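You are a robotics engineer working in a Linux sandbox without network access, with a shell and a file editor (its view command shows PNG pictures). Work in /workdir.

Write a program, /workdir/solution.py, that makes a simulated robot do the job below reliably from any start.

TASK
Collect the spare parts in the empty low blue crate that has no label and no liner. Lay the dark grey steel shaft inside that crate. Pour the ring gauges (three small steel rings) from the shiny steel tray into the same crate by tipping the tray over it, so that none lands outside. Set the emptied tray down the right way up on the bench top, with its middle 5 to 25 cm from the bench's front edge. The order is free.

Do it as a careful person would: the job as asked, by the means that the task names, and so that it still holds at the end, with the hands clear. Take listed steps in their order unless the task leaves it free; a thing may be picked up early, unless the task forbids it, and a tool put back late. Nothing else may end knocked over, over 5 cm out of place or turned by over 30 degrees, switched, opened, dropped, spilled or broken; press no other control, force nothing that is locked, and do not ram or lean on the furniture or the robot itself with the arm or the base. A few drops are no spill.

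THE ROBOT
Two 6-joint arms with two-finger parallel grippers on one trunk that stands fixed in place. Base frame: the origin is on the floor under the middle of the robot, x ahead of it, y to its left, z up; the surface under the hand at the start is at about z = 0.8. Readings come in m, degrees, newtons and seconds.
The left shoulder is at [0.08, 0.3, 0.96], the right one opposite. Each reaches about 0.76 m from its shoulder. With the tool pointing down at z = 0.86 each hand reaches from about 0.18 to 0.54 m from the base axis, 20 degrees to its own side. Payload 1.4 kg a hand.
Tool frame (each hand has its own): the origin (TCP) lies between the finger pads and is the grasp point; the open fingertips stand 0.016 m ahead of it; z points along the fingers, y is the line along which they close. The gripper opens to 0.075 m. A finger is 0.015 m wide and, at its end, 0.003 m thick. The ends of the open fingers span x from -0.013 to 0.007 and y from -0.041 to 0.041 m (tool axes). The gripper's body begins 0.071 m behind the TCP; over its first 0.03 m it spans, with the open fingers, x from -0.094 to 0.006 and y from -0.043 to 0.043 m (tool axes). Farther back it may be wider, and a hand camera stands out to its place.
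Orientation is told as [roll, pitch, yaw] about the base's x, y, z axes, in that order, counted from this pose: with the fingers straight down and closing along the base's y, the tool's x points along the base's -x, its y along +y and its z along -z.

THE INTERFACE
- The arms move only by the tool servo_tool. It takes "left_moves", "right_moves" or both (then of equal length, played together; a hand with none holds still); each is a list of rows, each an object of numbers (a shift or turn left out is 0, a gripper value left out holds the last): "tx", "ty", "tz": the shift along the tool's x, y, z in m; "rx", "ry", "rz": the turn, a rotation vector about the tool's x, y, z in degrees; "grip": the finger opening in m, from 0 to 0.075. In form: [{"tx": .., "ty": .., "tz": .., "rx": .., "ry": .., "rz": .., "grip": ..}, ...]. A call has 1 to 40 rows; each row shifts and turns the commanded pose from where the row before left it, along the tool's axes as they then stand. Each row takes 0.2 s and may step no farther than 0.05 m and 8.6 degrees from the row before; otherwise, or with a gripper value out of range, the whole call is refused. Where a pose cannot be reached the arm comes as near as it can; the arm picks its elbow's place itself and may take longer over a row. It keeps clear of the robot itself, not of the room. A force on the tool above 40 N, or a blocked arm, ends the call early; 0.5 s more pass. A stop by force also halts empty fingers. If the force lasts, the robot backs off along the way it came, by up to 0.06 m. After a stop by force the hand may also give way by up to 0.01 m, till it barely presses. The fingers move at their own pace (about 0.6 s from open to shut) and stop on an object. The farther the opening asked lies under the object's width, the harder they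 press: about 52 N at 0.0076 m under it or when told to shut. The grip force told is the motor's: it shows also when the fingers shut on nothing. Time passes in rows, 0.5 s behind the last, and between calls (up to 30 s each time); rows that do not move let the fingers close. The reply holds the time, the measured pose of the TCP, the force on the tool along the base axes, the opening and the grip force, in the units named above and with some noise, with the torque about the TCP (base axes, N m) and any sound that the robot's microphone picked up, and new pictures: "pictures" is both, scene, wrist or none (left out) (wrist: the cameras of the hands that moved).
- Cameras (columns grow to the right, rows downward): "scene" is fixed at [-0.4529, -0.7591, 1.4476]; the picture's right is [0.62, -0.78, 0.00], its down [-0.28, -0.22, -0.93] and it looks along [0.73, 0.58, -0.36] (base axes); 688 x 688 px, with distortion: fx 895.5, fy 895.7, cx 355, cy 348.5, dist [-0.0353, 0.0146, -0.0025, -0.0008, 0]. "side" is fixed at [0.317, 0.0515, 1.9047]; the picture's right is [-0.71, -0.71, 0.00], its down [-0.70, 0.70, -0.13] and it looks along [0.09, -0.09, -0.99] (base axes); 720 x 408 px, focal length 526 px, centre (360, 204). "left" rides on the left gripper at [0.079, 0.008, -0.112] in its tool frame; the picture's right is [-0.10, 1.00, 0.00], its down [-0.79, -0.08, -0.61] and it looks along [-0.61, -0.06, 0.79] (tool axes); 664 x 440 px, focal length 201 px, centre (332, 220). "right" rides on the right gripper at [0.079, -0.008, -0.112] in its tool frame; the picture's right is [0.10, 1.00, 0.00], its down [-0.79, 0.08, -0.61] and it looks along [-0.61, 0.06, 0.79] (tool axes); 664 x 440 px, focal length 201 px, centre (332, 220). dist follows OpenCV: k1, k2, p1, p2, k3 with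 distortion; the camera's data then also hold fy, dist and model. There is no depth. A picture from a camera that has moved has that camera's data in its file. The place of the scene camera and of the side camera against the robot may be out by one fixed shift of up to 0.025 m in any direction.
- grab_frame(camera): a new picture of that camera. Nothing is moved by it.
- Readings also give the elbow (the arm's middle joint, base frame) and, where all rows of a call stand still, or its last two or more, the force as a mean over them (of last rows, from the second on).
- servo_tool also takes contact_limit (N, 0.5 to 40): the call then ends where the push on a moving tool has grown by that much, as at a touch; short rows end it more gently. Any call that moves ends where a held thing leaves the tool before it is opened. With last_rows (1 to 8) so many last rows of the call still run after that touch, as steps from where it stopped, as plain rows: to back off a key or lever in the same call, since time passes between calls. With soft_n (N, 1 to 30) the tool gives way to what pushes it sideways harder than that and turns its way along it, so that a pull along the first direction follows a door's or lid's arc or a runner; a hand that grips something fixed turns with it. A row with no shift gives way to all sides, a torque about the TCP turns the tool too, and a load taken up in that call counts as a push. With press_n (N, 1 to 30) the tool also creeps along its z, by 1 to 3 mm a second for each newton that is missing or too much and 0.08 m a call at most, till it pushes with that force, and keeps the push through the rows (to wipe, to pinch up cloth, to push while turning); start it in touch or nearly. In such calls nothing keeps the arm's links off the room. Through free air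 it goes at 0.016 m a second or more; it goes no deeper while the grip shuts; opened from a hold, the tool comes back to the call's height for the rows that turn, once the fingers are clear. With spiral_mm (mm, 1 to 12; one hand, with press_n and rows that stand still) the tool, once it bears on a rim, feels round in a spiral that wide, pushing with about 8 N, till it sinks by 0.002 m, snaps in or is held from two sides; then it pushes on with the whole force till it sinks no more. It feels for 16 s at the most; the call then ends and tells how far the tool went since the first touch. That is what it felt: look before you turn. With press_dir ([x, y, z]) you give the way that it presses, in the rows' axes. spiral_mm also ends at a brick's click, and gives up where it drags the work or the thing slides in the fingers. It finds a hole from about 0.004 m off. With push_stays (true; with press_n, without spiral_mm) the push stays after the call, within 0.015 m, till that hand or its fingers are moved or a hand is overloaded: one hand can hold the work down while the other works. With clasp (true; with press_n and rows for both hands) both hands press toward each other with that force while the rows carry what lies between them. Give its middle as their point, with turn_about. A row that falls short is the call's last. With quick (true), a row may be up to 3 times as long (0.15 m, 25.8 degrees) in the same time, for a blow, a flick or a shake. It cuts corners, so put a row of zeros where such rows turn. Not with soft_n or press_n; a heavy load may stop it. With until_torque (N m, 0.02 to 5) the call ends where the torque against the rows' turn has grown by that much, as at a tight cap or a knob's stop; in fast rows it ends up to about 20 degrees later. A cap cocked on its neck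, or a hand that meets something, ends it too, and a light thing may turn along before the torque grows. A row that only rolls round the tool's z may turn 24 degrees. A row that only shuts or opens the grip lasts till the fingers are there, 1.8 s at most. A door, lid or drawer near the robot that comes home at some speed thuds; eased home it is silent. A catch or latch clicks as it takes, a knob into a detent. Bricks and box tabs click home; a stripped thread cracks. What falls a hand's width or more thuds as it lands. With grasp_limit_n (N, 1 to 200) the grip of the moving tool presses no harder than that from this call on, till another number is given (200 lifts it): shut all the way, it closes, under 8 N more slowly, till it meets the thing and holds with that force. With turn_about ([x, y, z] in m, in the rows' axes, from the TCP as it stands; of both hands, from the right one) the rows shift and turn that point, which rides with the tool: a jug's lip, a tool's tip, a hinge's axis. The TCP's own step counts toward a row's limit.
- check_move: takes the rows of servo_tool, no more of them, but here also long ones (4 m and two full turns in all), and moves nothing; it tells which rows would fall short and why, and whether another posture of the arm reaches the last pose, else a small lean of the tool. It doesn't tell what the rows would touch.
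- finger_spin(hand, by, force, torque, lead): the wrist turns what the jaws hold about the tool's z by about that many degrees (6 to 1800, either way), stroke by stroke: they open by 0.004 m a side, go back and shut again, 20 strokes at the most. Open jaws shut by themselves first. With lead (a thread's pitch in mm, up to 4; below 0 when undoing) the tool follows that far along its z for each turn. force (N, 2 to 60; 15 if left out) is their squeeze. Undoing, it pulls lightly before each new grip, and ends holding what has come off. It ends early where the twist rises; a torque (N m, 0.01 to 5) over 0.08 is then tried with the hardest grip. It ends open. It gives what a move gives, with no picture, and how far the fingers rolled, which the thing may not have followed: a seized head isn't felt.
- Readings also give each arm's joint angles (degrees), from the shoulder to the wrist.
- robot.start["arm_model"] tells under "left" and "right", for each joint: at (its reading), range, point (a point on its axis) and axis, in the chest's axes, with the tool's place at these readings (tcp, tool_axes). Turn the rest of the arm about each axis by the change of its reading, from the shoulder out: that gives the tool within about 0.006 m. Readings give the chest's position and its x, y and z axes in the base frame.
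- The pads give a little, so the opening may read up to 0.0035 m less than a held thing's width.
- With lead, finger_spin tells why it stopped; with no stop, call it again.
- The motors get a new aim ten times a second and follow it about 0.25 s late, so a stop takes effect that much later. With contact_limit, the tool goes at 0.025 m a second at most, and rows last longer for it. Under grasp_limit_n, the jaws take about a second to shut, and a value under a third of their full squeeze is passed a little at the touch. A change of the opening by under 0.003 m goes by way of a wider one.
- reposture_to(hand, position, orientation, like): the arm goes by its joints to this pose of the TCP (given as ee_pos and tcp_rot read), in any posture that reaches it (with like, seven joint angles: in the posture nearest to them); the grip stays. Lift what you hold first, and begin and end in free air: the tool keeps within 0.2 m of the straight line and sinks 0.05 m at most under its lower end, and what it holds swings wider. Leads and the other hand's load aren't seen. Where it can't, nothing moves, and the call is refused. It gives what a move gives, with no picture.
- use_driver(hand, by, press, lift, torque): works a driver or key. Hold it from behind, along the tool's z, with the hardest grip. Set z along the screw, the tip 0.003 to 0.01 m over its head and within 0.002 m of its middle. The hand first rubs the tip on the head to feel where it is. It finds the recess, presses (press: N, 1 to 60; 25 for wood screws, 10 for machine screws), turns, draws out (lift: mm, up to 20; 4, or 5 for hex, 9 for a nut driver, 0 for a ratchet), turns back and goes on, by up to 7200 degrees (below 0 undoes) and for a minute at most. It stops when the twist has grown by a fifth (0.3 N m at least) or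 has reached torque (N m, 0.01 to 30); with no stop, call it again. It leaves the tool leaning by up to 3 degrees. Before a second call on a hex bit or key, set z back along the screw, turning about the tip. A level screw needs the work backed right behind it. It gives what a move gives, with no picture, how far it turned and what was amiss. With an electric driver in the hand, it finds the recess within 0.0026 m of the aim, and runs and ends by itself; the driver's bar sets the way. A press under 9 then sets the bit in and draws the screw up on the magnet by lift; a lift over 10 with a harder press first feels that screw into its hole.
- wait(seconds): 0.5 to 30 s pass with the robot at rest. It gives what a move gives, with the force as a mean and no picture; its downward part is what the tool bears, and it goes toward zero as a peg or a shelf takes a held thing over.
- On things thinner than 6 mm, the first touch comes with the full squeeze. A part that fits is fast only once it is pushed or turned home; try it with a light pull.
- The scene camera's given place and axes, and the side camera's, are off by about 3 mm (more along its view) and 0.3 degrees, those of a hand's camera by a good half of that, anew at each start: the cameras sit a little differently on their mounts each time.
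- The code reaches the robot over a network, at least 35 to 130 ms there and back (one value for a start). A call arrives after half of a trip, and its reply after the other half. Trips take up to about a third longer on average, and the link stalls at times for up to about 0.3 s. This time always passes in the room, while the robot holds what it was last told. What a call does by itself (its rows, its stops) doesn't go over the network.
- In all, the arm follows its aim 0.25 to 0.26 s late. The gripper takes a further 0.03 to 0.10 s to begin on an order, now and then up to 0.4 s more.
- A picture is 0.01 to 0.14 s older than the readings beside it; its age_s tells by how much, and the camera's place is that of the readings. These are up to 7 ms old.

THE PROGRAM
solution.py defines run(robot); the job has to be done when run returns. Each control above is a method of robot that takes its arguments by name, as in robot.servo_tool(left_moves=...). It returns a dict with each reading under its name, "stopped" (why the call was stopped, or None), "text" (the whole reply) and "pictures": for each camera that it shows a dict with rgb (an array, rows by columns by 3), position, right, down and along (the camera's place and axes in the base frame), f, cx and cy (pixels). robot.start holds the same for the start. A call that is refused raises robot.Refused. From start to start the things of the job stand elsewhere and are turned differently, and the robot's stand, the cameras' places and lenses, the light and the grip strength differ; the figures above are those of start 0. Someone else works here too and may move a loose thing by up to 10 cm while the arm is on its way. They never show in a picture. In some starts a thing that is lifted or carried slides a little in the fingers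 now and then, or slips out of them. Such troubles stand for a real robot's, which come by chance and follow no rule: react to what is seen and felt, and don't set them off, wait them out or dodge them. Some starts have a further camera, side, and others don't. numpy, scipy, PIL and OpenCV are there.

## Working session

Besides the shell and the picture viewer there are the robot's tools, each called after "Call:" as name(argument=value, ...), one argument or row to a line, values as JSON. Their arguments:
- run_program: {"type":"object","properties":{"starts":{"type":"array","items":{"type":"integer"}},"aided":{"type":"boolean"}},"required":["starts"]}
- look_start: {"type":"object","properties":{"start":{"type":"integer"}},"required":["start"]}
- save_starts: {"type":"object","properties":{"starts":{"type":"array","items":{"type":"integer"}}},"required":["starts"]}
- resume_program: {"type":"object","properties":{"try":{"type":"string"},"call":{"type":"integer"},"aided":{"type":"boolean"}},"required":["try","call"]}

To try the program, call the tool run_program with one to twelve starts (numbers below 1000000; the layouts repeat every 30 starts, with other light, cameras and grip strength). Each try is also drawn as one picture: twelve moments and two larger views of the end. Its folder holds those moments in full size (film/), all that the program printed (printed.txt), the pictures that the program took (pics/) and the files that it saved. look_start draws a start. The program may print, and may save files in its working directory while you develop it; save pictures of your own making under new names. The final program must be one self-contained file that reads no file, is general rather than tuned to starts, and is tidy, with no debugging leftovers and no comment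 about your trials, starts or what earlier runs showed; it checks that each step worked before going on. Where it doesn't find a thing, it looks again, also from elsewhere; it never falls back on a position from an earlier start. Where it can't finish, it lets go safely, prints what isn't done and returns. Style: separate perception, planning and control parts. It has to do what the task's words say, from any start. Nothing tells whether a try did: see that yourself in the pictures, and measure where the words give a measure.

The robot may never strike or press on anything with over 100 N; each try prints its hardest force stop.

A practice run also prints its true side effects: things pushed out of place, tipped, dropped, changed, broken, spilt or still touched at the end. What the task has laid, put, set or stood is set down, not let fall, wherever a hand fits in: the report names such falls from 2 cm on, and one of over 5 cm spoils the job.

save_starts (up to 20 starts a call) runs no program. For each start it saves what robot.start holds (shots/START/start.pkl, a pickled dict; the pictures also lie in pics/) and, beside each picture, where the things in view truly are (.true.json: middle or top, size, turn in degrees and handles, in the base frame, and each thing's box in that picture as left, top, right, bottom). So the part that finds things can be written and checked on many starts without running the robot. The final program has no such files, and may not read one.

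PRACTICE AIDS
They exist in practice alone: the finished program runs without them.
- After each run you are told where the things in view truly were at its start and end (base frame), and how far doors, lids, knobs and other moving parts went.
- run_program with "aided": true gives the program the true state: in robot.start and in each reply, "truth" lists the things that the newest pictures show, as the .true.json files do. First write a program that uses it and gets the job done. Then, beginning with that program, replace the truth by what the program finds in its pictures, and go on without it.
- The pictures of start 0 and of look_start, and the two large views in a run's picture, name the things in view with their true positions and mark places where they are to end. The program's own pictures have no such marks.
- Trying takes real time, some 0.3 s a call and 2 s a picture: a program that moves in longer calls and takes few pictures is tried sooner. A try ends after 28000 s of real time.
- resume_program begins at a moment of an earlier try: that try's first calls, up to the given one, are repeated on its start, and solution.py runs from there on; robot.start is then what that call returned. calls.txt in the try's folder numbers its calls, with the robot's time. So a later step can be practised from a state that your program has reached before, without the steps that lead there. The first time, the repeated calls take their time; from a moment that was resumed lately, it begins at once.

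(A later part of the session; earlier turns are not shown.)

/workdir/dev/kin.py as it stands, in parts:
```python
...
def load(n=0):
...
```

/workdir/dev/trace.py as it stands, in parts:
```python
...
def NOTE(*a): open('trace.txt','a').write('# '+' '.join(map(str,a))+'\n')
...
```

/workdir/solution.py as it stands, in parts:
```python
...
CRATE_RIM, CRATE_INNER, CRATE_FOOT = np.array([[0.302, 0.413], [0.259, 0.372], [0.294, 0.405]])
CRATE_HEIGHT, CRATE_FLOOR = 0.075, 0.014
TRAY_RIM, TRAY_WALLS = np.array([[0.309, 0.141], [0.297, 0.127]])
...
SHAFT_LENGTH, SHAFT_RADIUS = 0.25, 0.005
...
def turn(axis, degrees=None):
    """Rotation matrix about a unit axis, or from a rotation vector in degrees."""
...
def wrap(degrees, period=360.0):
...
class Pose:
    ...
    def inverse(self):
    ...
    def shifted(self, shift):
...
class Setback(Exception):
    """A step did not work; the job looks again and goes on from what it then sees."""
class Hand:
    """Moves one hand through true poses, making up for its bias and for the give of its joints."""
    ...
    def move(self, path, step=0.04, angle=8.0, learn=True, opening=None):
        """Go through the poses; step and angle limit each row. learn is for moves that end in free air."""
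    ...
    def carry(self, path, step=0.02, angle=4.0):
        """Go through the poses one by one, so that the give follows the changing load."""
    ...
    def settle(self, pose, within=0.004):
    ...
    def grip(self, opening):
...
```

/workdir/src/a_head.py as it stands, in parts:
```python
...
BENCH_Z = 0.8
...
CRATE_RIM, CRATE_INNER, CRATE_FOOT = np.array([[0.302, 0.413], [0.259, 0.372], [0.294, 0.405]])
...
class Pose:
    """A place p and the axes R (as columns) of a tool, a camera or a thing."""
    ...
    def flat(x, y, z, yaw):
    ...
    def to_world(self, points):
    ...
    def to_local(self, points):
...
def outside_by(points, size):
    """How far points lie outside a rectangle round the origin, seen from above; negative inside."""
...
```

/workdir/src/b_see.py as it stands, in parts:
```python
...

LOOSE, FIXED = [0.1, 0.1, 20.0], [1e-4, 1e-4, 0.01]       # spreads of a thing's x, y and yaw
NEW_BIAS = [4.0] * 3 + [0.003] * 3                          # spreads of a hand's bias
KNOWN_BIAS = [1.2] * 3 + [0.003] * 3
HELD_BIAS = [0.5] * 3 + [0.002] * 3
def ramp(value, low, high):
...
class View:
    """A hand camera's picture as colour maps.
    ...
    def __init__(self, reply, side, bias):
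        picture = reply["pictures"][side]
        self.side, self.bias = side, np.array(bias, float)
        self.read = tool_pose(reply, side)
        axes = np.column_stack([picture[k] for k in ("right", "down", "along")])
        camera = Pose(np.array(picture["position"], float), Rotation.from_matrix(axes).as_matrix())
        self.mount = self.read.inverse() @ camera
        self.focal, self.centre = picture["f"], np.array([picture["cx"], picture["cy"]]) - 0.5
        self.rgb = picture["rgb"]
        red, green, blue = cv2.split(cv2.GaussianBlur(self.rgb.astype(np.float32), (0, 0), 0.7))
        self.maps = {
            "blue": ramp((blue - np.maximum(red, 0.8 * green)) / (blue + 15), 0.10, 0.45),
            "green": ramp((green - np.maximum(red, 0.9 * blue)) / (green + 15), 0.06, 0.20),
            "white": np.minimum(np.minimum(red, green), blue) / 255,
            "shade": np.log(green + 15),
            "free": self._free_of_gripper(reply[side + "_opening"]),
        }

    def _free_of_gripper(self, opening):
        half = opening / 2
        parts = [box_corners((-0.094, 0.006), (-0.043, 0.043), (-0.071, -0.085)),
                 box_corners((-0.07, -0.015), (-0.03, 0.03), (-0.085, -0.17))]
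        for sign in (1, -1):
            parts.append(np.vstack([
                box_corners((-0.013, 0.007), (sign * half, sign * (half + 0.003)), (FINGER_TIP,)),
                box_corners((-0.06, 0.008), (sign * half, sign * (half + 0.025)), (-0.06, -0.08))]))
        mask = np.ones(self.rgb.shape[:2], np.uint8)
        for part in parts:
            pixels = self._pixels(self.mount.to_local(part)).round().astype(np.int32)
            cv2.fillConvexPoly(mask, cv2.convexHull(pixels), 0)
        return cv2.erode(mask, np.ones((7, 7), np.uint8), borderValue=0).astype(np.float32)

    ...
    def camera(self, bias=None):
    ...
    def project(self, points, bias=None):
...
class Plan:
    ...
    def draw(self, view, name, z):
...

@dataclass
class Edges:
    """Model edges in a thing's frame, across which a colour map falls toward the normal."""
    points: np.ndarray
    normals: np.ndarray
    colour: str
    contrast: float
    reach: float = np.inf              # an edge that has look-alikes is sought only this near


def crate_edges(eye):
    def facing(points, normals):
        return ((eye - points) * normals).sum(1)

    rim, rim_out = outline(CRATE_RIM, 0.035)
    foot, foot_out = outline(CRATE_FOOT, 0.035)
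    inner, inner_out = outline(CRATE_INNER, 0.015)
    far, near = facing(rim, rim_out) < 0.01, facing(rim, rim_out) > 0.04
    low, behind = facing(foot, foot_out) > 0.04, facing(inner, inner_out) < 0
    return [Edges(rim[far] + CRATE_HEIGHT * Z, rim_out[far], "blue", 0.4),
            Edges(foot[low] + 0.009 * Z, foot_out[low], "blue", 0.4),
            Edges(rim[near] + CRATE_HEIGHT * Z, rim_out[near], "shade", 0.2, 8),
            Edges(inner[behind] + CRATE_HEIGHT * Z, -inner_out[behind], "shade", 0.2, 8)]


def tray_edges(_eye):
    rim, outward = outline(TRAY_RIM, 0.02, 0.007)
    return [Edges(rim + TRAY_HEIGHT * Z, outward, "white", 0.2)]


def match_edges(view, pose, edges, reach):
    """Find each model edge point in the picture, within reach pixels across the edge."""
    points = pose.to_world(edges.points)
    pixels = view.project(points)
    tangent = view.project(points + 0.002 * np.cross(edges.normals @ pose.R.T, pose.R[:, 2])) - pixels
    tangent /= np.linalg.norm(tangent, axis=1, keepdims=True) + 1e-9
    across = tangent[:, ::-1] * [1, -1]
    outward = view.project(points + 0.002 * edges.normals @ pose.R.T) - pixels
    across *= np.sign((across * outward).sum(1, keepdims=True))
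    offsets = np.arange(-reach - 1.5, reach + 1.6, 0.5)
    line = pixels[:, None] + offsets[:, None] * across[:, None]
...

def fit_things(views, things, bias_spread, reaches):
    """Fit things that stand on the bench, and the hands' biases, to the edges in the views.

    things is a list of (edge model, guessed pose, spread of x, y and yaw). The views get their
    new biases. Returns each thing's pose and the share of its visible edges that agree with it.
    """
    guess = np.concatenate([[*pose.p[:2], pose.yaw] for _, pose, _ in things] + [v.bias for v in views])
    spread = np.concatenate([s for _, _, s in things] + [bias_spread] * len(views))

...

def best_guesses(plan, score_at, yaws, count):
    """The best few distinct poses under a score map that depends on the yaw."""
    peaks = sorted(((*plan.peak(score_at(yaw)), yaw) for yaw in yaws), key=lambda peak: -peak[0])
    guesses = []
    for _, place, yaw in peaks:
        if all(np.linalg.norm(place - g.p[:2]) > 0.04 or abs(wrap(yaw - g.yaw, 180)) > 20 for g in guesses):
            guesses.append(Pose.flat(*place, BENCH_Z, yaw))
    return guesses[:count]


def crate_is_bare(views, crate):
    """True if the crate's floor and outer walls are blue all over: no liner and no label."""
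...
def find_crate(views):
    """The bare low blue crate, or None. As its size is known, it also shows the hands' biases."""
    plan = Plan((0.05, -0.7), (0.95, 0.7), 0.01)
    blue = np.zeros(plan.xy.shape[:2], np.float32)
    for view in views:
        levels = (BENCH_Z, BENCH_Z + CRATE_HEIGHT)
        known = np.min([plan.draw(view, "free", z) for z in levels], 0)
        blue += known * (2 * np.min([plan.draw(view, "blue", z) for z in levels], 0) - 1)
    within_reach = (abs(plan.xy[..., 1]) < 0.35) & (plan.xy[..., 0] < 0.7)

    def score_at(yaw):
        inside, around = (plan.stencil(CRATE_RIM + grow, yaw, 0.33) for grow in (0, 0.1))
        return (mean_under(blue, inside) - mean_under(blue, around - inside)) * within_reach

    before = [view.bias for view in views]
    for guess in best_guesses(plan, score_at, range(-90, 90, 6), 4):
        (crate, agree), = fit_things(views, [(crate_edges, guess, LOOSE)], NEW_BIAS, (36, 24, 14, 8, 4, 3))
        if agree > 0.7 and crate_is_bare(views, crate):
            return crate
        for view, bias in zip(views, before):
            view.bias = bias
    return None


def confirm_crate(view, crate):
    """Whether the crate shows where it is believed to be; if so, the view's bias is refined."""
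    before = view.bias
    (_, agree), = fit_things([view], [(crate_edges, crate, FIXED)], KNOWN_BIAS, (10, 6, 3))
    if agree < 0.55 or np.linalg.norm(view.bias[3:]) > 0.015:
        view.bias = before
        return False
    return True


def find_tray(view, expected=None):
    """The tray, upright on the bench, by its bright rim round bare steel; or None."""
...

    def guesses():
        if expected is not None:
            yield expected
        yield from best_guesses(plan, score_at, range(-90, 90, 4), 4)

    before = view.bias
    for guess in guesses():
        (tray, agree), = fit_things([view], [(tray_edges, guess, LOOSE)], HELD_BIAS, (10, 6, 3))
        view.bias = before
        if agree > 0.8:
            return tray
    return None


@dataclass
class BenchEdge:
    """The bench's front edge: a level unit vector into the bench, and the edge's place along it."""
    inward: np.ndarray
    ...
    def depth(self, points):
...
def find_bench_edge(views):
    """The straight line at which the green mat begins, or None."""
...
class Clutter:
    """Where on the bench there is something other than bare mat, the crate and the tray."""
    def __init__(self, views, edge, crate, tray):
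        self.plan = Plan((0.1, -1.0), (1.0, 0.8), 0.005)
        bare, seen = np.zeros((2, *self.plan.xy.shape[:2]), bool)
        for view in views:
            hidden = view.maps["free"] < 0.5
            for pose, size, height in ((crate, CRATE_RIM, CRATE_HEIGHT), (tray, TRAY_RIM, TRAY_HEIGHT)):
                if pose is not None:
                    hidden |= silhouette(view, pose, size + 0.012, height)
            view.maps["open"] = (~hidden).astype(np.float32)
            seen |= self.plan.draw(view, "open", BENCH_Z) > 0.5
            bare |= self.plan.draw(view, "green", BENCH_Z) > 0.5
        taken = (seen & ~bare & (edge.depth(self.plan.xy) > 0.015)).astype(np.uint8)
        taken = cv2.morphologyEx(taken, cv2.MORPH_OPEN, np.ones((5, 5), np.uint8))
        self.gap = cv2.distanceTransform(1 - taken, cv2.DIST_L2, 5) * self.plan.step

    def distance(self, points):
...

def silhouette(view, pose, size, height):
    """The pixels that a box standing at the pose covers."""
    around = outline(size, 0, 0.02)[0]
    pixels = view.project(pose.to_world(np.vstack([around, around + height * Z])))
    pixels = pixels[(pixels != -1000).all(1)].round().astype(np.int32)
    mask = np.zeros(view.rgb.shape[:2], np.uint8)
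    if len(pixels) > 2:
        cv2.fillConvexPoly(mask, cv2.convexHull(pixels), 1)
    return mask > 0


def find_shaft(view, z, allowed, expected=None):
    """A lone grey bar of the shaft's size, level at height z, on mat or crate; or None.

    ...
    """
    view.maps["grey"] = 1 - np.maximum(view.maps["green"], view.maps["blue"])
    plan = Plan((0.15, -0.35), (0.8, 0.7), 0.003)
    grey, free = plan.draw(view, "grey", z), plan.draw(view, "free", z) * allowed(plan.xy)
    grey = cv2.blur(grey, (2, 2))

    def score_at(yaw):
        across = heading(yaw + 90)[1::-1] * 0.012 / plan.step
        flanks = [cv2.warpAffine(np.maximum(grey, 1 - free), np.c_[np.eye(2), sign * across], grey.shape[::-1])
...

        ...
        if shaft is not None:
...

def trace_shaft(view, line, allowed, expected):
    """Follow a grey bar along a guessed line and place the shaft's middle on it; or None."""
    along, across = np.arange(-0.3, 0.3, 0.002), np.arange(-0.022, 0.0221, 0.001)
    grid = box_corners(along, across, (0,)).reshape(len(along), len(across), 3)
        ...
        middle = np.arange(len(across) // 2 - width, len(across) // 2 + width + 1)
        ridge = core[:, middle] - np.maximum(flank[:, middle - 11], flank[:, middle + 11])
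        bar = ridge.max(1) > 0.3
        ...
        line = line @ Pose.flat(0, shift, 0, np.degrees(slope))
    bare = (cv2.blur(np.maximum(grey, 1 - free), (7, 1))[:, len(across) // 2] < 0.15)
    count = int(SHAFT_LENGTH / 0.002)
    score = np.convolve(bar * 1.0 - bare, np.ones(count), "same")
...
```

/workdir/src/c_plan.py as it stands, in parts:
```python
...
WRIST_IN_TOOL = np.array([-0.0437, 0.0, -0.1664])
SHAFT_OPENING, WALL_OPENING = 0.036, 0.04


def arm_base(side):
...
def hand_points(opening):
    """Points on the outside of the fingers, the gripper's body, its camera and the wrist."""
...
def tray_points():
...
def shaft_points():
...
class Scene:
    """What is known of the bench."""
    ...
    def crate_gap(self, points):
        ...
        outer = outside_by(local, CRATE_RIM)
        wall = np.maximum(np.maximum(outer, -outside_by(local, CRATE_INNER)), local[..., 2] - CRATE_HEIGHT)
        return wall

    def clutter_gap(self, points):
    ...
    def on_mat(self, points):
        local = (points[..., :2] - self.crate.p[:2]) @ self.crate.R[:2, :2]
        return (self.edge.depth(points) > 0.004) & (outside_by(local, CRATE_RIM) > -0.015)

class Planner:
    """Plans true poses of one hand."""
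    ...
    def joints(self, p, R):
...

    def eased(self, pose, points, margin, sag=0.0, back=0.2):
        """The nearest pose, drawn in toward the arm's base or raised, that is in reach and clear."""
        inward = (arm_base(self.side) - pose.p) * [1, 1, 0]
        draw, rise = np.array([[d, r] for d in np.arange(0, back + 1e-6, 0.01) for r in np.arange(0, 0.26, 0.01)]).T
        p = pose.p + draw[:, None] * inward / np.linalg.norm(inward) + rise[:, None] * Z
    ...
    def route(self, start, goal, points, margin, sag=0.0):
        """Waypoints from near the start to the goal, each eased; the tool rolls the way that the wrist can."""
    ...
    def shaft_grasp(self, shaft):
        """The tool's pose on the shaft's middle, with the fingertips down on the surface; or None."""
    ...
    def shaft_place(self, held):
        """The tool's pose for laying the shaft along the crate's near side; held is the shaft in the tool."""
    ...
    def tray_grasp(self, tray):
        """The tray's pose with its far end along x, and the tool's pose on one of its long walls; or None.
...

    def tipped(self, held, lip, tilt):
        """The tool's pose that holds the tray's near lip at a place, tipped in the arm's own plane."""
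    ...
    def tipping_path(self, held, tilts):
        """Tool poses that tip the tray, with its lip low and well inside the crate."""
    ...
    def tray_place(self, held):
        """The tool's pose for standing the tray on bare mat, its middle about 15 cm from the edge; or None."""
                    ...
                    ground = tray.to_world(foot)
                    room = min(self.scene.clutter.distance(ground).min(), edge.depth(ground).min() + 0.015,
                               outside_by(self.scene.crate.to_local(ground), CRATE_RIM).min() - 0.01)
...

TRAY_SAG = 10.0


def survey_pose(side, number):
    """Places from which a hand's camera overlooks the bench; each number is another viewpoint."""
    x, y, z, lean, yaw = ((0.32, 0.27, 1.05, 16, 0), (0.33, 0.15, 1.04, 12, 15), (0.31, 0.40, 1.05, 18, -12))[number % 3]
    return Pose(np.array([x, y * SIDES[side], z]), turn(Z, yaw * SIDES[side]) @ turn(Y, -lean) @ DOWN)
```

View /workdir/v/a.png

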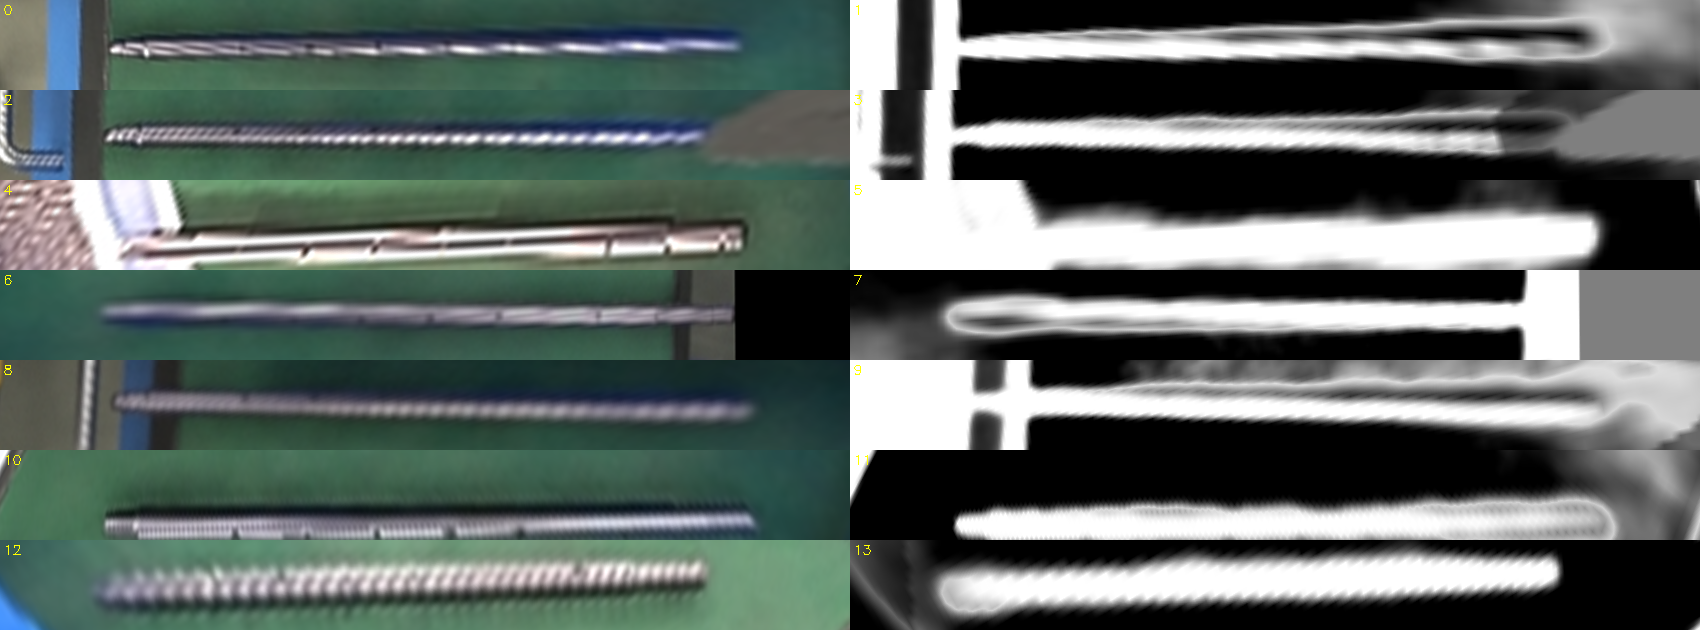

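```bash
cd /workdir/src; python3 - <<'EOF'
s=open('b_see.py').read()
s=s.replace("(-0.085, -0.17))]","(-0.085, -0.15))]")
s=s.replace('''            "white": np''','''            "pale": (red + 10) / (green + 10),
            "grey": ramp((red + 10) / (green + 10), 0.55, 0.95),
            "white": np''')
s=s.replace('''ramp((green - np.maximum(red, 0.9 * blue)) / (green + 15), 0.06, 0.20)''','''ramp((green - np.maximum(red, 0.75 * blue)) / (green + 15), 0.06, 0.20)''')
s=s.replace('''    view.maps["grey"] = 1 - np.maximum(view.maps["green"], view.maps["blue"])
''','')
s=s.replace("* 0.012 / plan.step","* 0.014 / plan.step")
s=s.replace("np.arange(-0.022, 0.0221, 0.001)","np.arange(-0.024, 0.0241, 0.001)").replace("flank[:, middle - 11], flank[:, middle + 11]","flank[:, middle - 14], flank[:, middle + 14]")
s=s.replace('''    bare = (cv2.blur(np.maximum(grey, 1 - free), (7, 1))[:, len(across) // 2] < 0.15)
''','''    core = cv2.blur(np.maximum(grey, 1 - free), (7, 1))[:, len(across) // 2]
    bare = (core < 0.6) & (core - grey[:, [10, -11]].mean(1) < 0.12)
''')
s=s.replace('''            bare |= self.plan.draw(view, "green", BENCH_Z) > 0.5
''','''            green, pale = self.plan.draw(view, "green", BENCH_Z) > 0.5, self.plan.draw(view, "pale", BENCH_Z)
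            if green.any():
                bare |= green & (pale < np.median(pale[green]) + 0.13)
''')
s=s.replace('''    def guesses():
        if expected is not None:
            yield expected
        yield from best_guesses(plan, score_at, range(-90, 90, 4), 4)

    before = view.bias
    for guess in guesses():
        (tray, agree), = fit_things([view], [(tray_edges, guess, LOOSE)], HELD_BIAS, (10, 6, 3))
        view.bias = before
        if agree > 0.8:
            return tray
    return None
''','''    def guesses():
        if expected is not None:
            yield [expected]
        for guess in best_guesses(plan, score_at, range(-90, 90, 4), 3):
            yield [guess @ Pose.flat(slide, 0, 0, 0) for slide in np.linspace(-0.06, 0.06, 7)]

    before = view.bias
    for group in guesses():
        fits = []
        for guess in group:
            fits.append(fit_thing([view], tray_edges, guess, LOOSE, HELD_BIAS, (10, 6, 3)))
            view.bias = before
        best = max(fits, key=lambda fit: fit.agreeing - 2 * (fit.seen - fit.agreeing))
        if best.share > 0.8:
            return best.pose
    return None
''')
a=s.index('def fit_things');b=s.index('def best_guesses')
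s=s[:a]+'''@dataclass
class Fit:
    """A fitted pose, how many of the thing's edge points were in view, and how many agree."""
    pose: Pose
    seen: int
    agreeing: int

    @property
    def share(self):
        return self.agreeing / max(self.seen, 30)


def fit_thing(views, model, guess, spread, bias_spread, reaches):
    """Fit a thing that stands on the bench, and the views' biases, to the edges in the views.

    The spreads say how far the guess and the biases may be out; reaches are the distances in
    pixels within which the edges are sought, round by round.
    """
    start = np.concatenate([[*guess.p[:2], guess.yaw]] + [view.bias for view in views])
    spreads = np.concatenate([spread] + [bias_spread] * len(views))

    def unpack(state):
        values = start + state * spreads
        return Pose.flat(values[0], values[1], BENCH_Z, values[2]), values[3:].reshape(-1, 6)

    def misses(state):
        pose, biases = unpack(state)
        return np.concatenate([((views[k].project(pose.to_world(points), biases[k]) - found) * across).sum(1)
                               for k, points, found, across, _ in matches])

    state, pose = np.zeros(len(start)), guess
    for reach in reaches:
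        matches = [(k, *match_edges(view, pose, edges, reach)) for k, view in enumerate(views)
                   for edges in model(pose.to_local(view.camera().p)) if len(edges.points) and reach <= edges.reach]
        strength = np.concatenate([match[-1] for match in matches])
        for scale in (reach, reach / 2, reach / 4):
            miss = misses(state)
            slopes = np.column_stack([(misses(state + 1e-3 * unit) - miss) / 1e-3 for unit in np.eye(len(state))])
            weight = (strength / 3 / (1 + (miss / scale) ** 2)) ** 2
            state = state - np.linalg.solve(slopes.T * weight @ slopes + np.eye(len(state)),
                                            slopes.T @ (weight * miss) + state)
        pose, biases = unpack(state)
        for view, bias in zip(views, biases):
            view.bias = bias
    return Fit(pose, len(strength), int(((abs(misses(state)) < 2) & (strength > 0.4)).sum()))


'''+s[b:]
s=s.replace('''        (crate, agree), = fit_things(views, [(crate_edges, guess, LOOSE)], NEW_BIAS, (36, 24, 14, 8, 4, 3))
        if agree > 0.7 and crate_is_bare(views, crate):
            return crate
''','''        fit = fit_thing(views, crate_edges, guess, LOOSE, NEW_BIAS, (36, 24, 14, 8, 4, 3))
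        if fit.share > 0.7 and crate_is_bare(views, fit.pose):
            return fit.pose
''')
s=s.replace('''    (_, agree), = fit_things([view], [(crate_edges, crate, FIXED)], KNOWN_BIAS, (10, 6, 3))
    if agree < 0.55 or''','''    fit = fit_thing([view], crate_edges, crate, FIXED, KNOWN_BIAS, (10, 6, 3))
    if fit.share < 0.55 or''')
s=s.replace("[1e-4, 1e-4, 0.01]  ","[0.003, 0.003, 0.3] ")
open('b_see.py','w').write(s)
s=open('c_plan.py').read()
s=s.replace("        return (self.edge.depth(points) > 0.004) & (outside_by(local, CRATE_RIM) > -0.015)","        return ((self.edge.depth(points) > 0.004) & (outside_by(local, CRATE_RIM) > -0.015)\n                & (self.clutter.distance(points) > 0))")
s=s.replace("((0.32, 0.27, 1.05, 16, 0), (0.33, 0.15, 1.04, 12, 15), (0.31, 0.40, 1.05, 18, -12))","((0.32, 0.21, 1.05, 16, 0), (0.31, 0.38, 1.05, 16, -12), (0.33, 0.14, 1.04, 10, 15))")
open('c_plan.py','w').write(s)
EOF
cd ../dev; python3 s3.py | cut -c1-95
```

```text
60 0 crate [-4 -2] -0.3 tray [-5 -1] -0.0 shaft [0 1] -0.3 edge 0.161 [ 1.5  1.  -1.4] [0.8 1.1
60 1 crate [-4 -2] -0.8 tray [-8  0] -0.4 shaft [5 0] -0.9 edge 0.16 [ 0.8  1.6 -0.8] [1.3 0.2 
60 2 crate [-5  2] 0.1 tray [-4  1] 0.5 shaft [-18   1] 0.4 edge 0.161 [ 1.4 -0.2 -1.5] [-0.   
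62 0 crate [-5  1] -0.4 tray [-6  3] 0.5 shaft [ 5 -5] -0.9 edge 0.159 [ 2.   0.4 -1.4] [ 0.7  
62 1 crate [-5 -2] -1.1 tray [-8  2] -0.1 shaft None edge 0.159 [ 1.4  1.3 -0.7] [ 0.9 -0.2 -0.
62 2 crate [-5  1] 0.0 tray [-2  2] -0.1 shaft [  3 -10] -0.6 edge 0.159 [ 1.7 -0.9 -1.6] [ 0.3
66 0 crate [-1 -1] 0.6 tray [2 1] 0.9 shaft [-5 -1] 0.7 edge 0.158 [-0.5 -4.8  1. ] [-2.8 -0.8 
66 1 crate [0 2] 1.0 tray [5 5] 1.5 shaft [-8 -2] 1.0 edge 0.154 [ 2.9 -4.4  0.4] [-2.5  1.  -0
66 2 crate [ 1 -4] 0.1 tray [ 0 -1] 0.4 shaft [ -1 -11] 0.8 edge 0.153 [-3.4 -2.8  2.3] [-2.1 -
69 0 crate [-1  2] -0.1 tray [-1  2] 0.2 shaft [6 1] 0.4 edge 0.155 [ 0.8  0.8 -3.4] [-0.4 -1.6
69 1 crate [-1  0] 0.4 tray [2 1] 0.4 shaft [4 0] 0.5 edge 0.155 [-0.2  1.7 -3.6] [-0.9 -1.8 -1
69 2 crate [-1  5] -0.0 tray [-1  5] 0.2 shaft [7 0] 0.5 edge 0.155 [ 1.1 -0.3 -3.6] [ 0.4 -1.3
71 0 crate [-5 -1] -1.3 tray [-8  0] -0.8 shaft [ 0 -4] -1.3 edge 0.159 [ 2.6 -4.  -0.4] [1.9 2
71 1 crate [-4 -1] -1.7 tray [-13   0] -1.6 shaft [ 8 -6] -1.7 edge 0.159 [ 4.8 -1.4  0.1] [3. 
71 2 crate [-5 -3] -0.2 tray [-5 -3] -0.4 shaft [-1 -9] -0.8 edge 0.159 [-0.7 -4.4  0. ] [ 0.2 
74 0 crate [-3  2] -0.3 tray [-5  1] 0.1 shaft [9 0] 1.0 edge 0.158 [-2.7  2.3  5.6] [ 2.1  0.6
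74 1 crate [-5 -1] -0.6 tray [-8  1] -0.2 shaft [-7  1] 0.6 edge 0.162 [-3.6  0.2  6.3] [ 2.3 -
74 2 crate [-2  4] -0.1 tray [-2  3] 0.2 shaft [14  0] 1.0 edge 0.157 [-0.8  3.3  5.4] [ 0.8  1
77 0 crate [-2  4] -0.2 tray [-3  2] 0.1 shaft [1 1] -0.4 edge 0.157 [ 1.6  2.  -0.6] [0.9 3.4 
77 1 crate [-3 -1] -0.4 tray [-7  2] -0.5 shaft [ 2 -1] -0.6 edge 0.158 [0.4 2.6 0. ] [3.5 2.  
77 2 crate [-5  2] 0.1 tray [-3 -2] 0.2 shaft [-1 -1] -0.1 edge 0.157 [ 2.7  0.5 -0.9] [-1.7  3
78 0 crate [-1  2] -0.7 tray [-2  1] -0.5 shaft [6 0] -0.7 edge 0.155 [-3.4  3.7  5.4] [-0.2  4
78 1 crate [-2  2] -0.2 tray [-2  4] 0.1 shaft [8 9] -0.6 edge 0.155 [-6.3  0.9  5.5] [ 2.6  3.
78 2 crate [-3  2] 0.6 tray [-1 -2] 0.7 shaft [-2  3] 0.3 edge 0.159 [0.6 5.4 4. ] [-2.8  2.6 -
```

```bash
cd /workdir/src; python3 - <<'EOF'
s=open('b_see.py').read()
a=s.index("        taken = cv2.morphologyEx(taken");b=s.index('def silhouette')
s=s[:a]+'''        self.gaps = {}
        for bulky, cells in ((False, 3), (True, 8)):
            kept = cv2.morphologyEx(taken, cv2.MORPH_OPEN, np.ones((cells, cells), np.uint8))
            self.gaps[bulky] = cv2.distanceTransform(1 - kept, cv2.DIST_L2, 5) * self.plan.step

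    def distance(self, points, bulky=True):
        """The level distance to the nearest bulky thing, or else to the nearest thing of any size."""
        index = np.round((points[..., :2] - self.plan.xy[0, 0]) / self.plan.step).astype(int)
        index = np.clip(index, 0, np.array(self.plan.xy.shape[:2]) - 1)
        return self.gaps[bulky][index[..., 0], index[..., 1]]


'''+s[b:]
open('b_see.py','w').write(s)
s=open('c_plan.py').read()
s=s.replace("self.scene.clutter.distance(ground).min(), edge","self.scene.clutter.distance(ground, False).min(), edge")
s=s.replace('''sag=0.0, back=0.2):''','''sag=0.0, back=0.2, inward=None):''').replace('''        inward = (arm_base(self.side) - pose.p) * [1, 1, 0]
''','''        inward = (arm_base(self.side) - pose.p) * [1, 1, 0] if inward is None else inward
''')
s=s.replace('''    def tipped(self''','''    def tray_hover(self, tray, grasp):
        """The tool's pose with the open fingers just over the wall that they are to take."""
        return self.eased(grasp.shifted(0.06 * Z), hand_points(WALL_OPENING), 0.01, inward=-tray.R[:, 0])

    def lifting_path(self, tray, held):
        """Tool poses that raise the tray off the bench, its far end a little ahead."""
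        points = np.vstack([hand_points(0), held.to_world(tray_points())])
        heel = Pose.flat(-TRAY_WALLS[0] / 2, 0, 0, 0)
        poses = [tray @ heel @ Pose(rise * Z, turn(Y, -tilt)) @ heel.inverse() @ held.inverse()
                 for rise, tilt in ((0.02, 0), (0.045, 4), (0.075, 10), (0.1, 17))]
        return poses[:1] + [self.eased(pose, points, 0.015, TRAY_SAG, inward=-tray.R[:, 0]) for pose in poses[1:]]

    def tipped(self''')
s=s.replace('''        wall = np.maximum(np.maximum(outer, -outside_by(local, CRATE_INNER)), local[..., 2] - CRATE_HEIGHT)
        return wall
''','''        return np.maximum(np.maximum(outer, -outside_by(local, CRATE_INNER)), local[..., 2] - CRATE_HEIGHT)
''')
s=s.replace("TRAY_SAG = 10.0\n\n\n","").replace("SHAFT_OPENING, WALL_OPENING = 0.036, 0.04\n","SHAFT_OPENING, WALL_OPENING = 0.036, 0.04\nTRAY_SAG = 10.0                        # how far the wrist gives under the tray with the tool level\n")
open('c_plan.py','w').write(s)
EOF
cat > e_job.py <<'EOF'
class Job:
    """The job's steps. Each starts from a fresh survey and raises Setback where a check fails."""

    def __init__(self, robot):
        self.left, self.right = Hand(robot, "left"), Hand(robot, "right")
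        self.hands = (self.left, self.right)
        self.scene = None

    def planner(self, hand):
        return Planner(hand.side, hand.bias, self.scene)

    def travel(self, hand, goal, opening):
        """Take an empty hand to the goal, clear of what is known to stand on the bench."""
        path = self.planner(hand).route(hand.pose, goal, hand_points(opening), 0.04) if self.scene else [goal]
        hand.move(path, opening=opening)

    def look(self, hand):
        """A picture whose camera pose is corrected by the crate, where the crate shows."""
        view = hand.look()
        if confirm_crate(view, self.scene.crate):
            hand.bias = view.bias
        else: NOTE('crate not confirmed')
        return view

    def survey(self, number=0):
        for hand in self.hands:
            if hand.pose.p[2] < 0.95 and self.scene is None:
                hand.move([hand.pose.shifted([-0.02, 0, 0.07])])
            self.travel(hand, survey_pose(hand.side, number), 0.0)
        views = [hand.look() for hand in self.hands]
        crate = find_crate(views)
        edge = find_bench_edge(views)
        if crate is None or edge is None:
            raise Setback("no crate")
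        for hand, view in zip(self.hands, views):
            hand.bias = view.bias
        tray = find_tray(views[1])
        self.scene = scene = Scene(crate, edge, Clutter(views, edge, crate, tray), tray)
        scene.shaft = (find_shaft(views[0], BENCH_Z + CRATE_FLOOR + SHAFT_RADIUS, scene.in_crate)
                       or find_shaft(views[0], BENCH_Z + SHAFT_RADIUS, scene.on_mat))
        NOTE('survey', [None if p is None else (p.p, round(p.yaw, 1)) for p in (crate, tray, scene.shaft)], self.left.bias, self.right.bias)

    def lay_shaft(self):
        hand, scene = self.left, self.scene
        shaft = scene.shaft
        for _ in range(4):
            grasp = self.planner(hand).shaft_grasp(shaft)
            if grasp is None:
                raise Setback("the shaft is out of reach")
            hover = self.planner(hand).eased(grasp.shifted(-0.07 * grasp.R[:, 2]), hand_points(SHAFT_OPENING), 0.01)
            self.travel(hand, hover, SHAFT_OPENING)
            before, shaft = shaft, find_shaft(self.look(hand), shaft.p[2], scene.on_mat, shaft)
            if shaft is None:
                raise Setback("the shaft is not where it was")
            NOTE('shaft', shaft.p, shaft.yaw)
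            shaft = Pose.flat(*shaft.p, before.yaw + wrap(shaft.yaw - before.yaw, 180))
            if np.linalg.norm(shaft.p - before.p) < 0.02 and abs(wrap(shaft.yaw - before.yaw)) < 8:
                break
        held = grasp.inverse() @ before
        grasp = shaft @ held.inverse()
        near = grasp.shifted(-0.025 * grasp.R[:, 2])
        hand.move([near], 0.015)
        hand.settle(near)
        hand.move([grasp.shifted(-0.004 * Z)], 0.008, learn=False)
        hand.grip(0.0)
        NOTE('grasp', grasp.p)
        if not 0.005 < hand.opening < 0.013:
            raise Setback("the fingers missed the shaft")
        planner = self.planner(hand)
        place = planner.shaft_place(held)
        points = np.vstack([hand_points(0.01), held.to_world(shaft_points())])
        hand.carry([grasp.shifted(-0.03 * grasp.R[:, 2]), planner.eased(hover.shifted(0.025 * Z), points, 0.025)])
        above = planner.eased(place.shifted(0.085 * Z), points, 0.025)
        hand.carry(planner.route(hand.pose, above, points, 0.03), 0.025, 6)
        self.look(hand)
        near = place.shifted(0.02 * Z)
        hand.carry([near], 0.015)
        hand.settle(near)
        hand.move([place.shifted(-0.012 * Z)], 0.006, learn=False)
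        NOTE('place', place.p)
        hand.grip(0.03)
        hand.move([near, above], 0.02)

    def pour_rings(self):
        hand, scene = self.right, self.scene
        tray = scene.tray
        for _ in range(4):
            planner = self.planner(hand)
            before, grasp = planner.tray_grasp(tray)
            self.travel(hand, planner.tray_hover(before, grasp), WALL_OPENING)
            tray = find_tray(self.look(hand), before)
            if tray is None:
                raise Setback("the tray is not where it was")
            NOTE('tray', tray.p, tray.yaw)
            tray = Pose.flat(*tray.p, before.yaw + wrap(tray.yaw - before.yaw, 180))
            if np.linalg.norm(tray.p - before.p) < 0.012 and abs(wrap(tray.yaw - before.yaw)) < 5:
                break
        held = grasp.inverse() @ before
        grasp = tray @ held.inverse()
        hand.move([grasp.shifted(0.02 * Z)], 0.015)
        hand.move([grasp], 0.008)
        hand.settle(grasp, 0.003)
        hand.grip(0.0)
        NOTE('grasp', grasp.p, held.p, held.R[2])
        if not 0.001 < hand.opening < 0.007:
            raise Setback("the fingers missed the tray")
        planner = self.planner(hand)
        points = np.vstack([hand_points(0), held.to_world(tray_points())])
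        lift = planner.lifting_path(tray, held)
        tipping = planner.tipping_path(held, (30, 45, 60, 72, 84, 94, 102, 108, 114, 120, 125))
        hand.move([lift[0].shifted(0.012 * Z)], 0.008)
        hand.carry(lift[1:], 0.012, 3)
        self.look(hand)
        hand.carry(planner.route(hand.pose, tipping[0], points, 0.03, TRAY_SAG))
        for pose in tipping[1:]:
            hand.carry([pose])
            T = hand.pose @ held
            NOTE('tilt', round(np.degrees(np.arccos(T.R[2, 2]))), 'lip', scene.crate.to_local(T.to_world([-.155, 0, .045])))
        self.left.look()
        hand.carry(tipping[-2::-2], 0.03, 6)
        place = planner.tray_place(held)
        lower = planner.lifting_path(place @ held, held)[::-1]
        NOTE('place', (place @ held).p, (place @ held).yaw)
        hand.carry(planner.route(hand.pose, lower[0], points, 0.03, TRAY_SAG), 0.03, 6)
        hand.carry(lower[1:], 0.015)
        self.look(hand)
        hand.give = np.zeros(6)
        hand.move([place.shifted(-0.008 * Z)], 0.006, learn=False)
        NOTE('down', place.p)
        hand.grip(WALL_OPENING)
        hand.move([place.shifted(0.02 * Z), planner.tray_hover(place @ held, place)], 0.02)


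def run(robot):
    job = Job(robot)
    job.survey()
    for step in (job.lay_shaft, job.pour_rings):
        try:
            step()
        except Setback as e:
            print(e)
            for hand in job.hands:
                hand.grip(0.04); hand.look()
                if hand.pose.p[2] < .95: hand.move([hand.pose.shifted([-.02,0,.06])])
        job.survey()
EOF
cd ../dev; cat > s5.py <<'EOF'
from pv import *
for f in sorted(glob.glob('/workdir/runs/007*/log.pkl')):
    log=pickle.load(open(f,'rb'))
    V=[View(r,n,np.zeros(6)) for n,b,r in log[0:2]]
    c=find_crate(V);t=find_tray(V[1]);e=find_bench_edge(V); sc=Scene(c,e,Clutter(V,e,c,t)); s=find_shaft(V[0],.805,sc.on_mat)
    t0=time.process_time()
    L,R=Planner('left',V[0].bias,sc),Planner('right',V[1].bias,sc)
    g=L.shaft_grasp(s); held=g.inverse()@s; pl=L.shaft_place(held)
    J=lambda P,p:(P.joints(p.p,p.R)[0].round().astype(int),round(P.joints(p.p,p.R)[1],3))
    print(f[-10:-8],'shaft',g.p,g.R[:,2],*J(L,g),'place',c.to_local(pl.p),pl.R[:,2],*J(L,pl))
    tr_,g=R.tray_grasp(t); held=g.inverse()@tr_
    print('   tray',tr_.to_local(g.p),g.R[:,2],*J(R,g),'hover',R.tray_hover(tr_,g).p-g.p,'lift',[(p.p-g.p)[[0,2]].round(2).tolist() for p in R.lifting_path(tr_,held)])
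    tp=R.tipping_path(held,(30,45,60,72,84,94,102,108,114,120,125))
    print('   lips',[c.to_local((p@held).to_world([-.155,0,.045])).round(2).tolist() for p in tp[::2]])
    pl=R.tray_place(held); T=pl@held; print('   place',c.to_local(T.p),round(T.yaw),*J(R,pl),round(time.process_time()-t0,1))
EOF
python3 s5.py; cat > ../build.sh <<'EOF'
cd /workdir; (cat src/[a-d]_*.py dev/trace.py src/e_job.py) > solution.py; python3 -m py_compile solution.py
EOF
sh ../build.sh
```

```text
60 shaft [0.442 0.325 0.816] [ 0.  0. -1.] [-2 41 87 51 91 -5] 0.103 place [-0.06   0.003  0.03 ] [ 0.  0. -1.] [ 40  45  76  57  90 -52] 0.074
   tray [-0.03  -0.063  0.025] [-0.276  0.    -0.961] [-5 55 63 76 90 -5] 0.047 hover [-0.02  0.    0.06] lift [[0.0, 0.02], [-0.0, 0.05], [-0.01, 0.1], [-0.01, 0.13]]
   lips [[-0.11, -0.07, 0.09], [-0.02, 0.0, 0.09], [0.05, 0.05, 0.1], [0.05, 0.05, 0.09], [0.05, 0.05, 0.09], [0.05, 0.05, 0.16]]
   place [-0.015 -0.429  0.   ] -75 [-24  35 100  54  78  50] 0.138 1.1
62 shaft [0.475 0.385 0.817] [-0.039  0.169 -0.985] [-13  43  83  57 100  89] 0.091 place [-0.06   0.025  0.031] [-0.001 -0.174 -0.985] [ 36  52  62  58  83 -55] 0.045
   tray [-0.03  -0.063  0.023] [-0.105 -0.001 -0.995] [-10  60  51  74  90  -9] 0.027 hover [-0.01 -0.    0.06] lift [[0.0, 0.02], [-0.0, 0.05], [-0.01, 0.1], [-0.01, 0.13]]
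   lips [[-0.12, -0.01, 0.09], [-0.02, 0.06, 0.09], [0.05, 0.1, 0.1], [0.05, 0.1, 0.09], [0.05, 0.1, 0.1], [0.05, 0.1, 0.22]]
   place [-0.011 -0.441  0.   ] -75 [-26  43  82  58  85  50] 0.089 1.0
66 shaft [0.531 0.427 0.816] [ 0.  0. -1.] [  -8   52   68   59   95 -105] 0.057 place [-0.061 -0.003  0.03 ] [ 0.  0. -1.] [ 29  37  91  50  86 110] 0.113
   tray [-0.03  -0.064  0.025] [-0.242 -0.004 -0.97 ] [-3 57 60 77 94 -4] 0.041 hover [-0.02 -0.    0.06] lift [[0.0, 0.02], [-0.0, 0.05], [-0.01, 0.1], [-0.01, 0.13]]
   lips [[-0.12, -0.06, 0.09], [-0.02, -0.0, 0.09], [0.05, 0.05, 0.1], [0.05, 0.05, 0.09], [0.05, 0.05, 0.09], [0.05, 0.05, 0.16]]
   place [-0.014 -0.441  0.   ] -75 [-24  40  91  60  80  50] 0.113 1.1
69 shaft [0.374 0.241 0.816] [ 0.  0. -1.] [ 10  29 107  43  91   5] 0.163 place [-0.06   0.023  0.03 ] [ 0.  0. -1.] [ 51  51  65  63  90 -43] 0.051
   tray [-0.03  -0.064  0.025] [-0.276 -0.001 -0.961] [-17  51  72  74  96 -15] 0.065 hover [0.   0.   0.06] lift [[0.0, 0.02], [-0.0, 0.05], [-0.01, 0.1], [-0.01, 0.13]]
   lips [[-0.07, -0.04, 0.09], [-0.0, -0.0, 0.09], [-0.0, -0.0, 0.09], [0.0, 0.0, 0.09], [0.0, 0.0, 0.1], [-0.01, -0.0, 0.15]]
   place [-0.014 -0.432  0.   ] -75 [-40  41  90  63  80  35] 0.11 0.9
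71 shaft [0.507 0.342 0.816] [ 0.  0. -1.] [  0  54  63  63  95 -48] 0.048 place [-0.061  0.017  0.03 ] [ 0.  0. -1.] [ 29  53  62  66  85 107] 0.045
   tray [-0.03  -0.064  0.024] [-0.139  0.002 -0.99 ] [-11  59  53  74  89 -10] 0.029 hover [-0.01  0.    0.06] lift [[0.0, 0.02], [-0.0, 0.05], [-0.01, 0.1], [-0.01, 0.13]]
   lips [[-0.12, -0.01, 0.09], [-0.02, 0.06, 0.09], [0.05, 0.1, 0.1], [0.05, 0.1, 0.09], [0.05, 0.1, 0.1], [0.05, 0.1, 0.22]]
   place [-0.012 -0.429  0.   ] -75 [-25  40  88  54  84  50] 0.103 0.9
74 shaft [0.424 0.191 0.818] [-0.013 -0.258 -0.966] [ 8 37 95 44 73 12] 0.123 place [-0.043  0.023  0.032] [ 0.259 -0.001 -0.966] [ 47  54  61  55  97 -39] 0.043
   tray [-0.03  -0.064  0.025] [-0.242 -0.001 -0.97 ] [-17  59  56  79  92 -15] 0.034 hover [-0.03 -0.    0.06] lift [[0.0, 0.02], [-0.0, 0.05], [-0.01, 0.1], [-0.01, 0.13]]
   lips [[-0.1, -0.05, 0.11], [-0.0, -0.0, 0.09], [-0.0, -0.0, 0.09], [0.0, 0.0, 0.09], [0.0, 0.0, 0.11], [0.0, 0.0, 0.19]]
   place [-0.02 -0.44  0.  ] -75 [-37  44  84  62  80  39] 0.094 0.9
77 shaft [0.405 0.311 0.816] [ 0.  0. -1.] [  4  26 111  41  89 -72] 0.175 place [-0.042  0.023  0.03 ] [ 0.174 -0.    -0.985] [ 47  54  61  56  97 -45] 0.042
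   tray [-0.03  -0.063  0.025] [-0.276 -0.001 -0.961] [-16  58  57  77  93 -18] 0.037 hover [-0.02 -0.    0.06] lift [[-0.0, 0.02], [-0.0, 0.05], [-0.01, 0.1], [-0.01, 0.13]]
   lips [[-0.09, -0.04, 0.1], [-0.0, -0.0, 0.09], [-0.0, -0.0, 0.09], [0.0, 0.0, 0.09], [0.0, 0.0, 0.11], [0.0, 0.0, 0.2]]
   place [-0.014 -0.434  0.   ] -75 [-35  44  82  62  81  37] 0.089 0.9
78 shaft [0.428 0.395 0.816] [ 0.  0. -1.] [-13  39  90  50  85 -32] 0.111 place [-0.06   0.003  0.03 ] [ 0.  0. -1.] [ 41  39  86  55  85 -44] 0.099
   tray [-0.03  -0.063  0.025] [-0.276  0.002 -0.961] [-5 40 89 62 91 -4] 0.108 hover [0.   0.   0.06] lift [[-0.0, 0.02], [-0.01, 0.05], [-0.01, 0.1], [-0.01, 0.13]]
   lips [[-0.1, -0.03, 0.09], [-0.0, 0.05, 0.09], [0.05, 0.1, 0.1], [0.05, 0.1, 0.09], [0.05, 0.1, 0.09], [0.05, 0.1, 0.19]]
   place [-0.009 -0.432  0.   ] -75 [-25  26 113  49  82  50] 0.182 1.3
```

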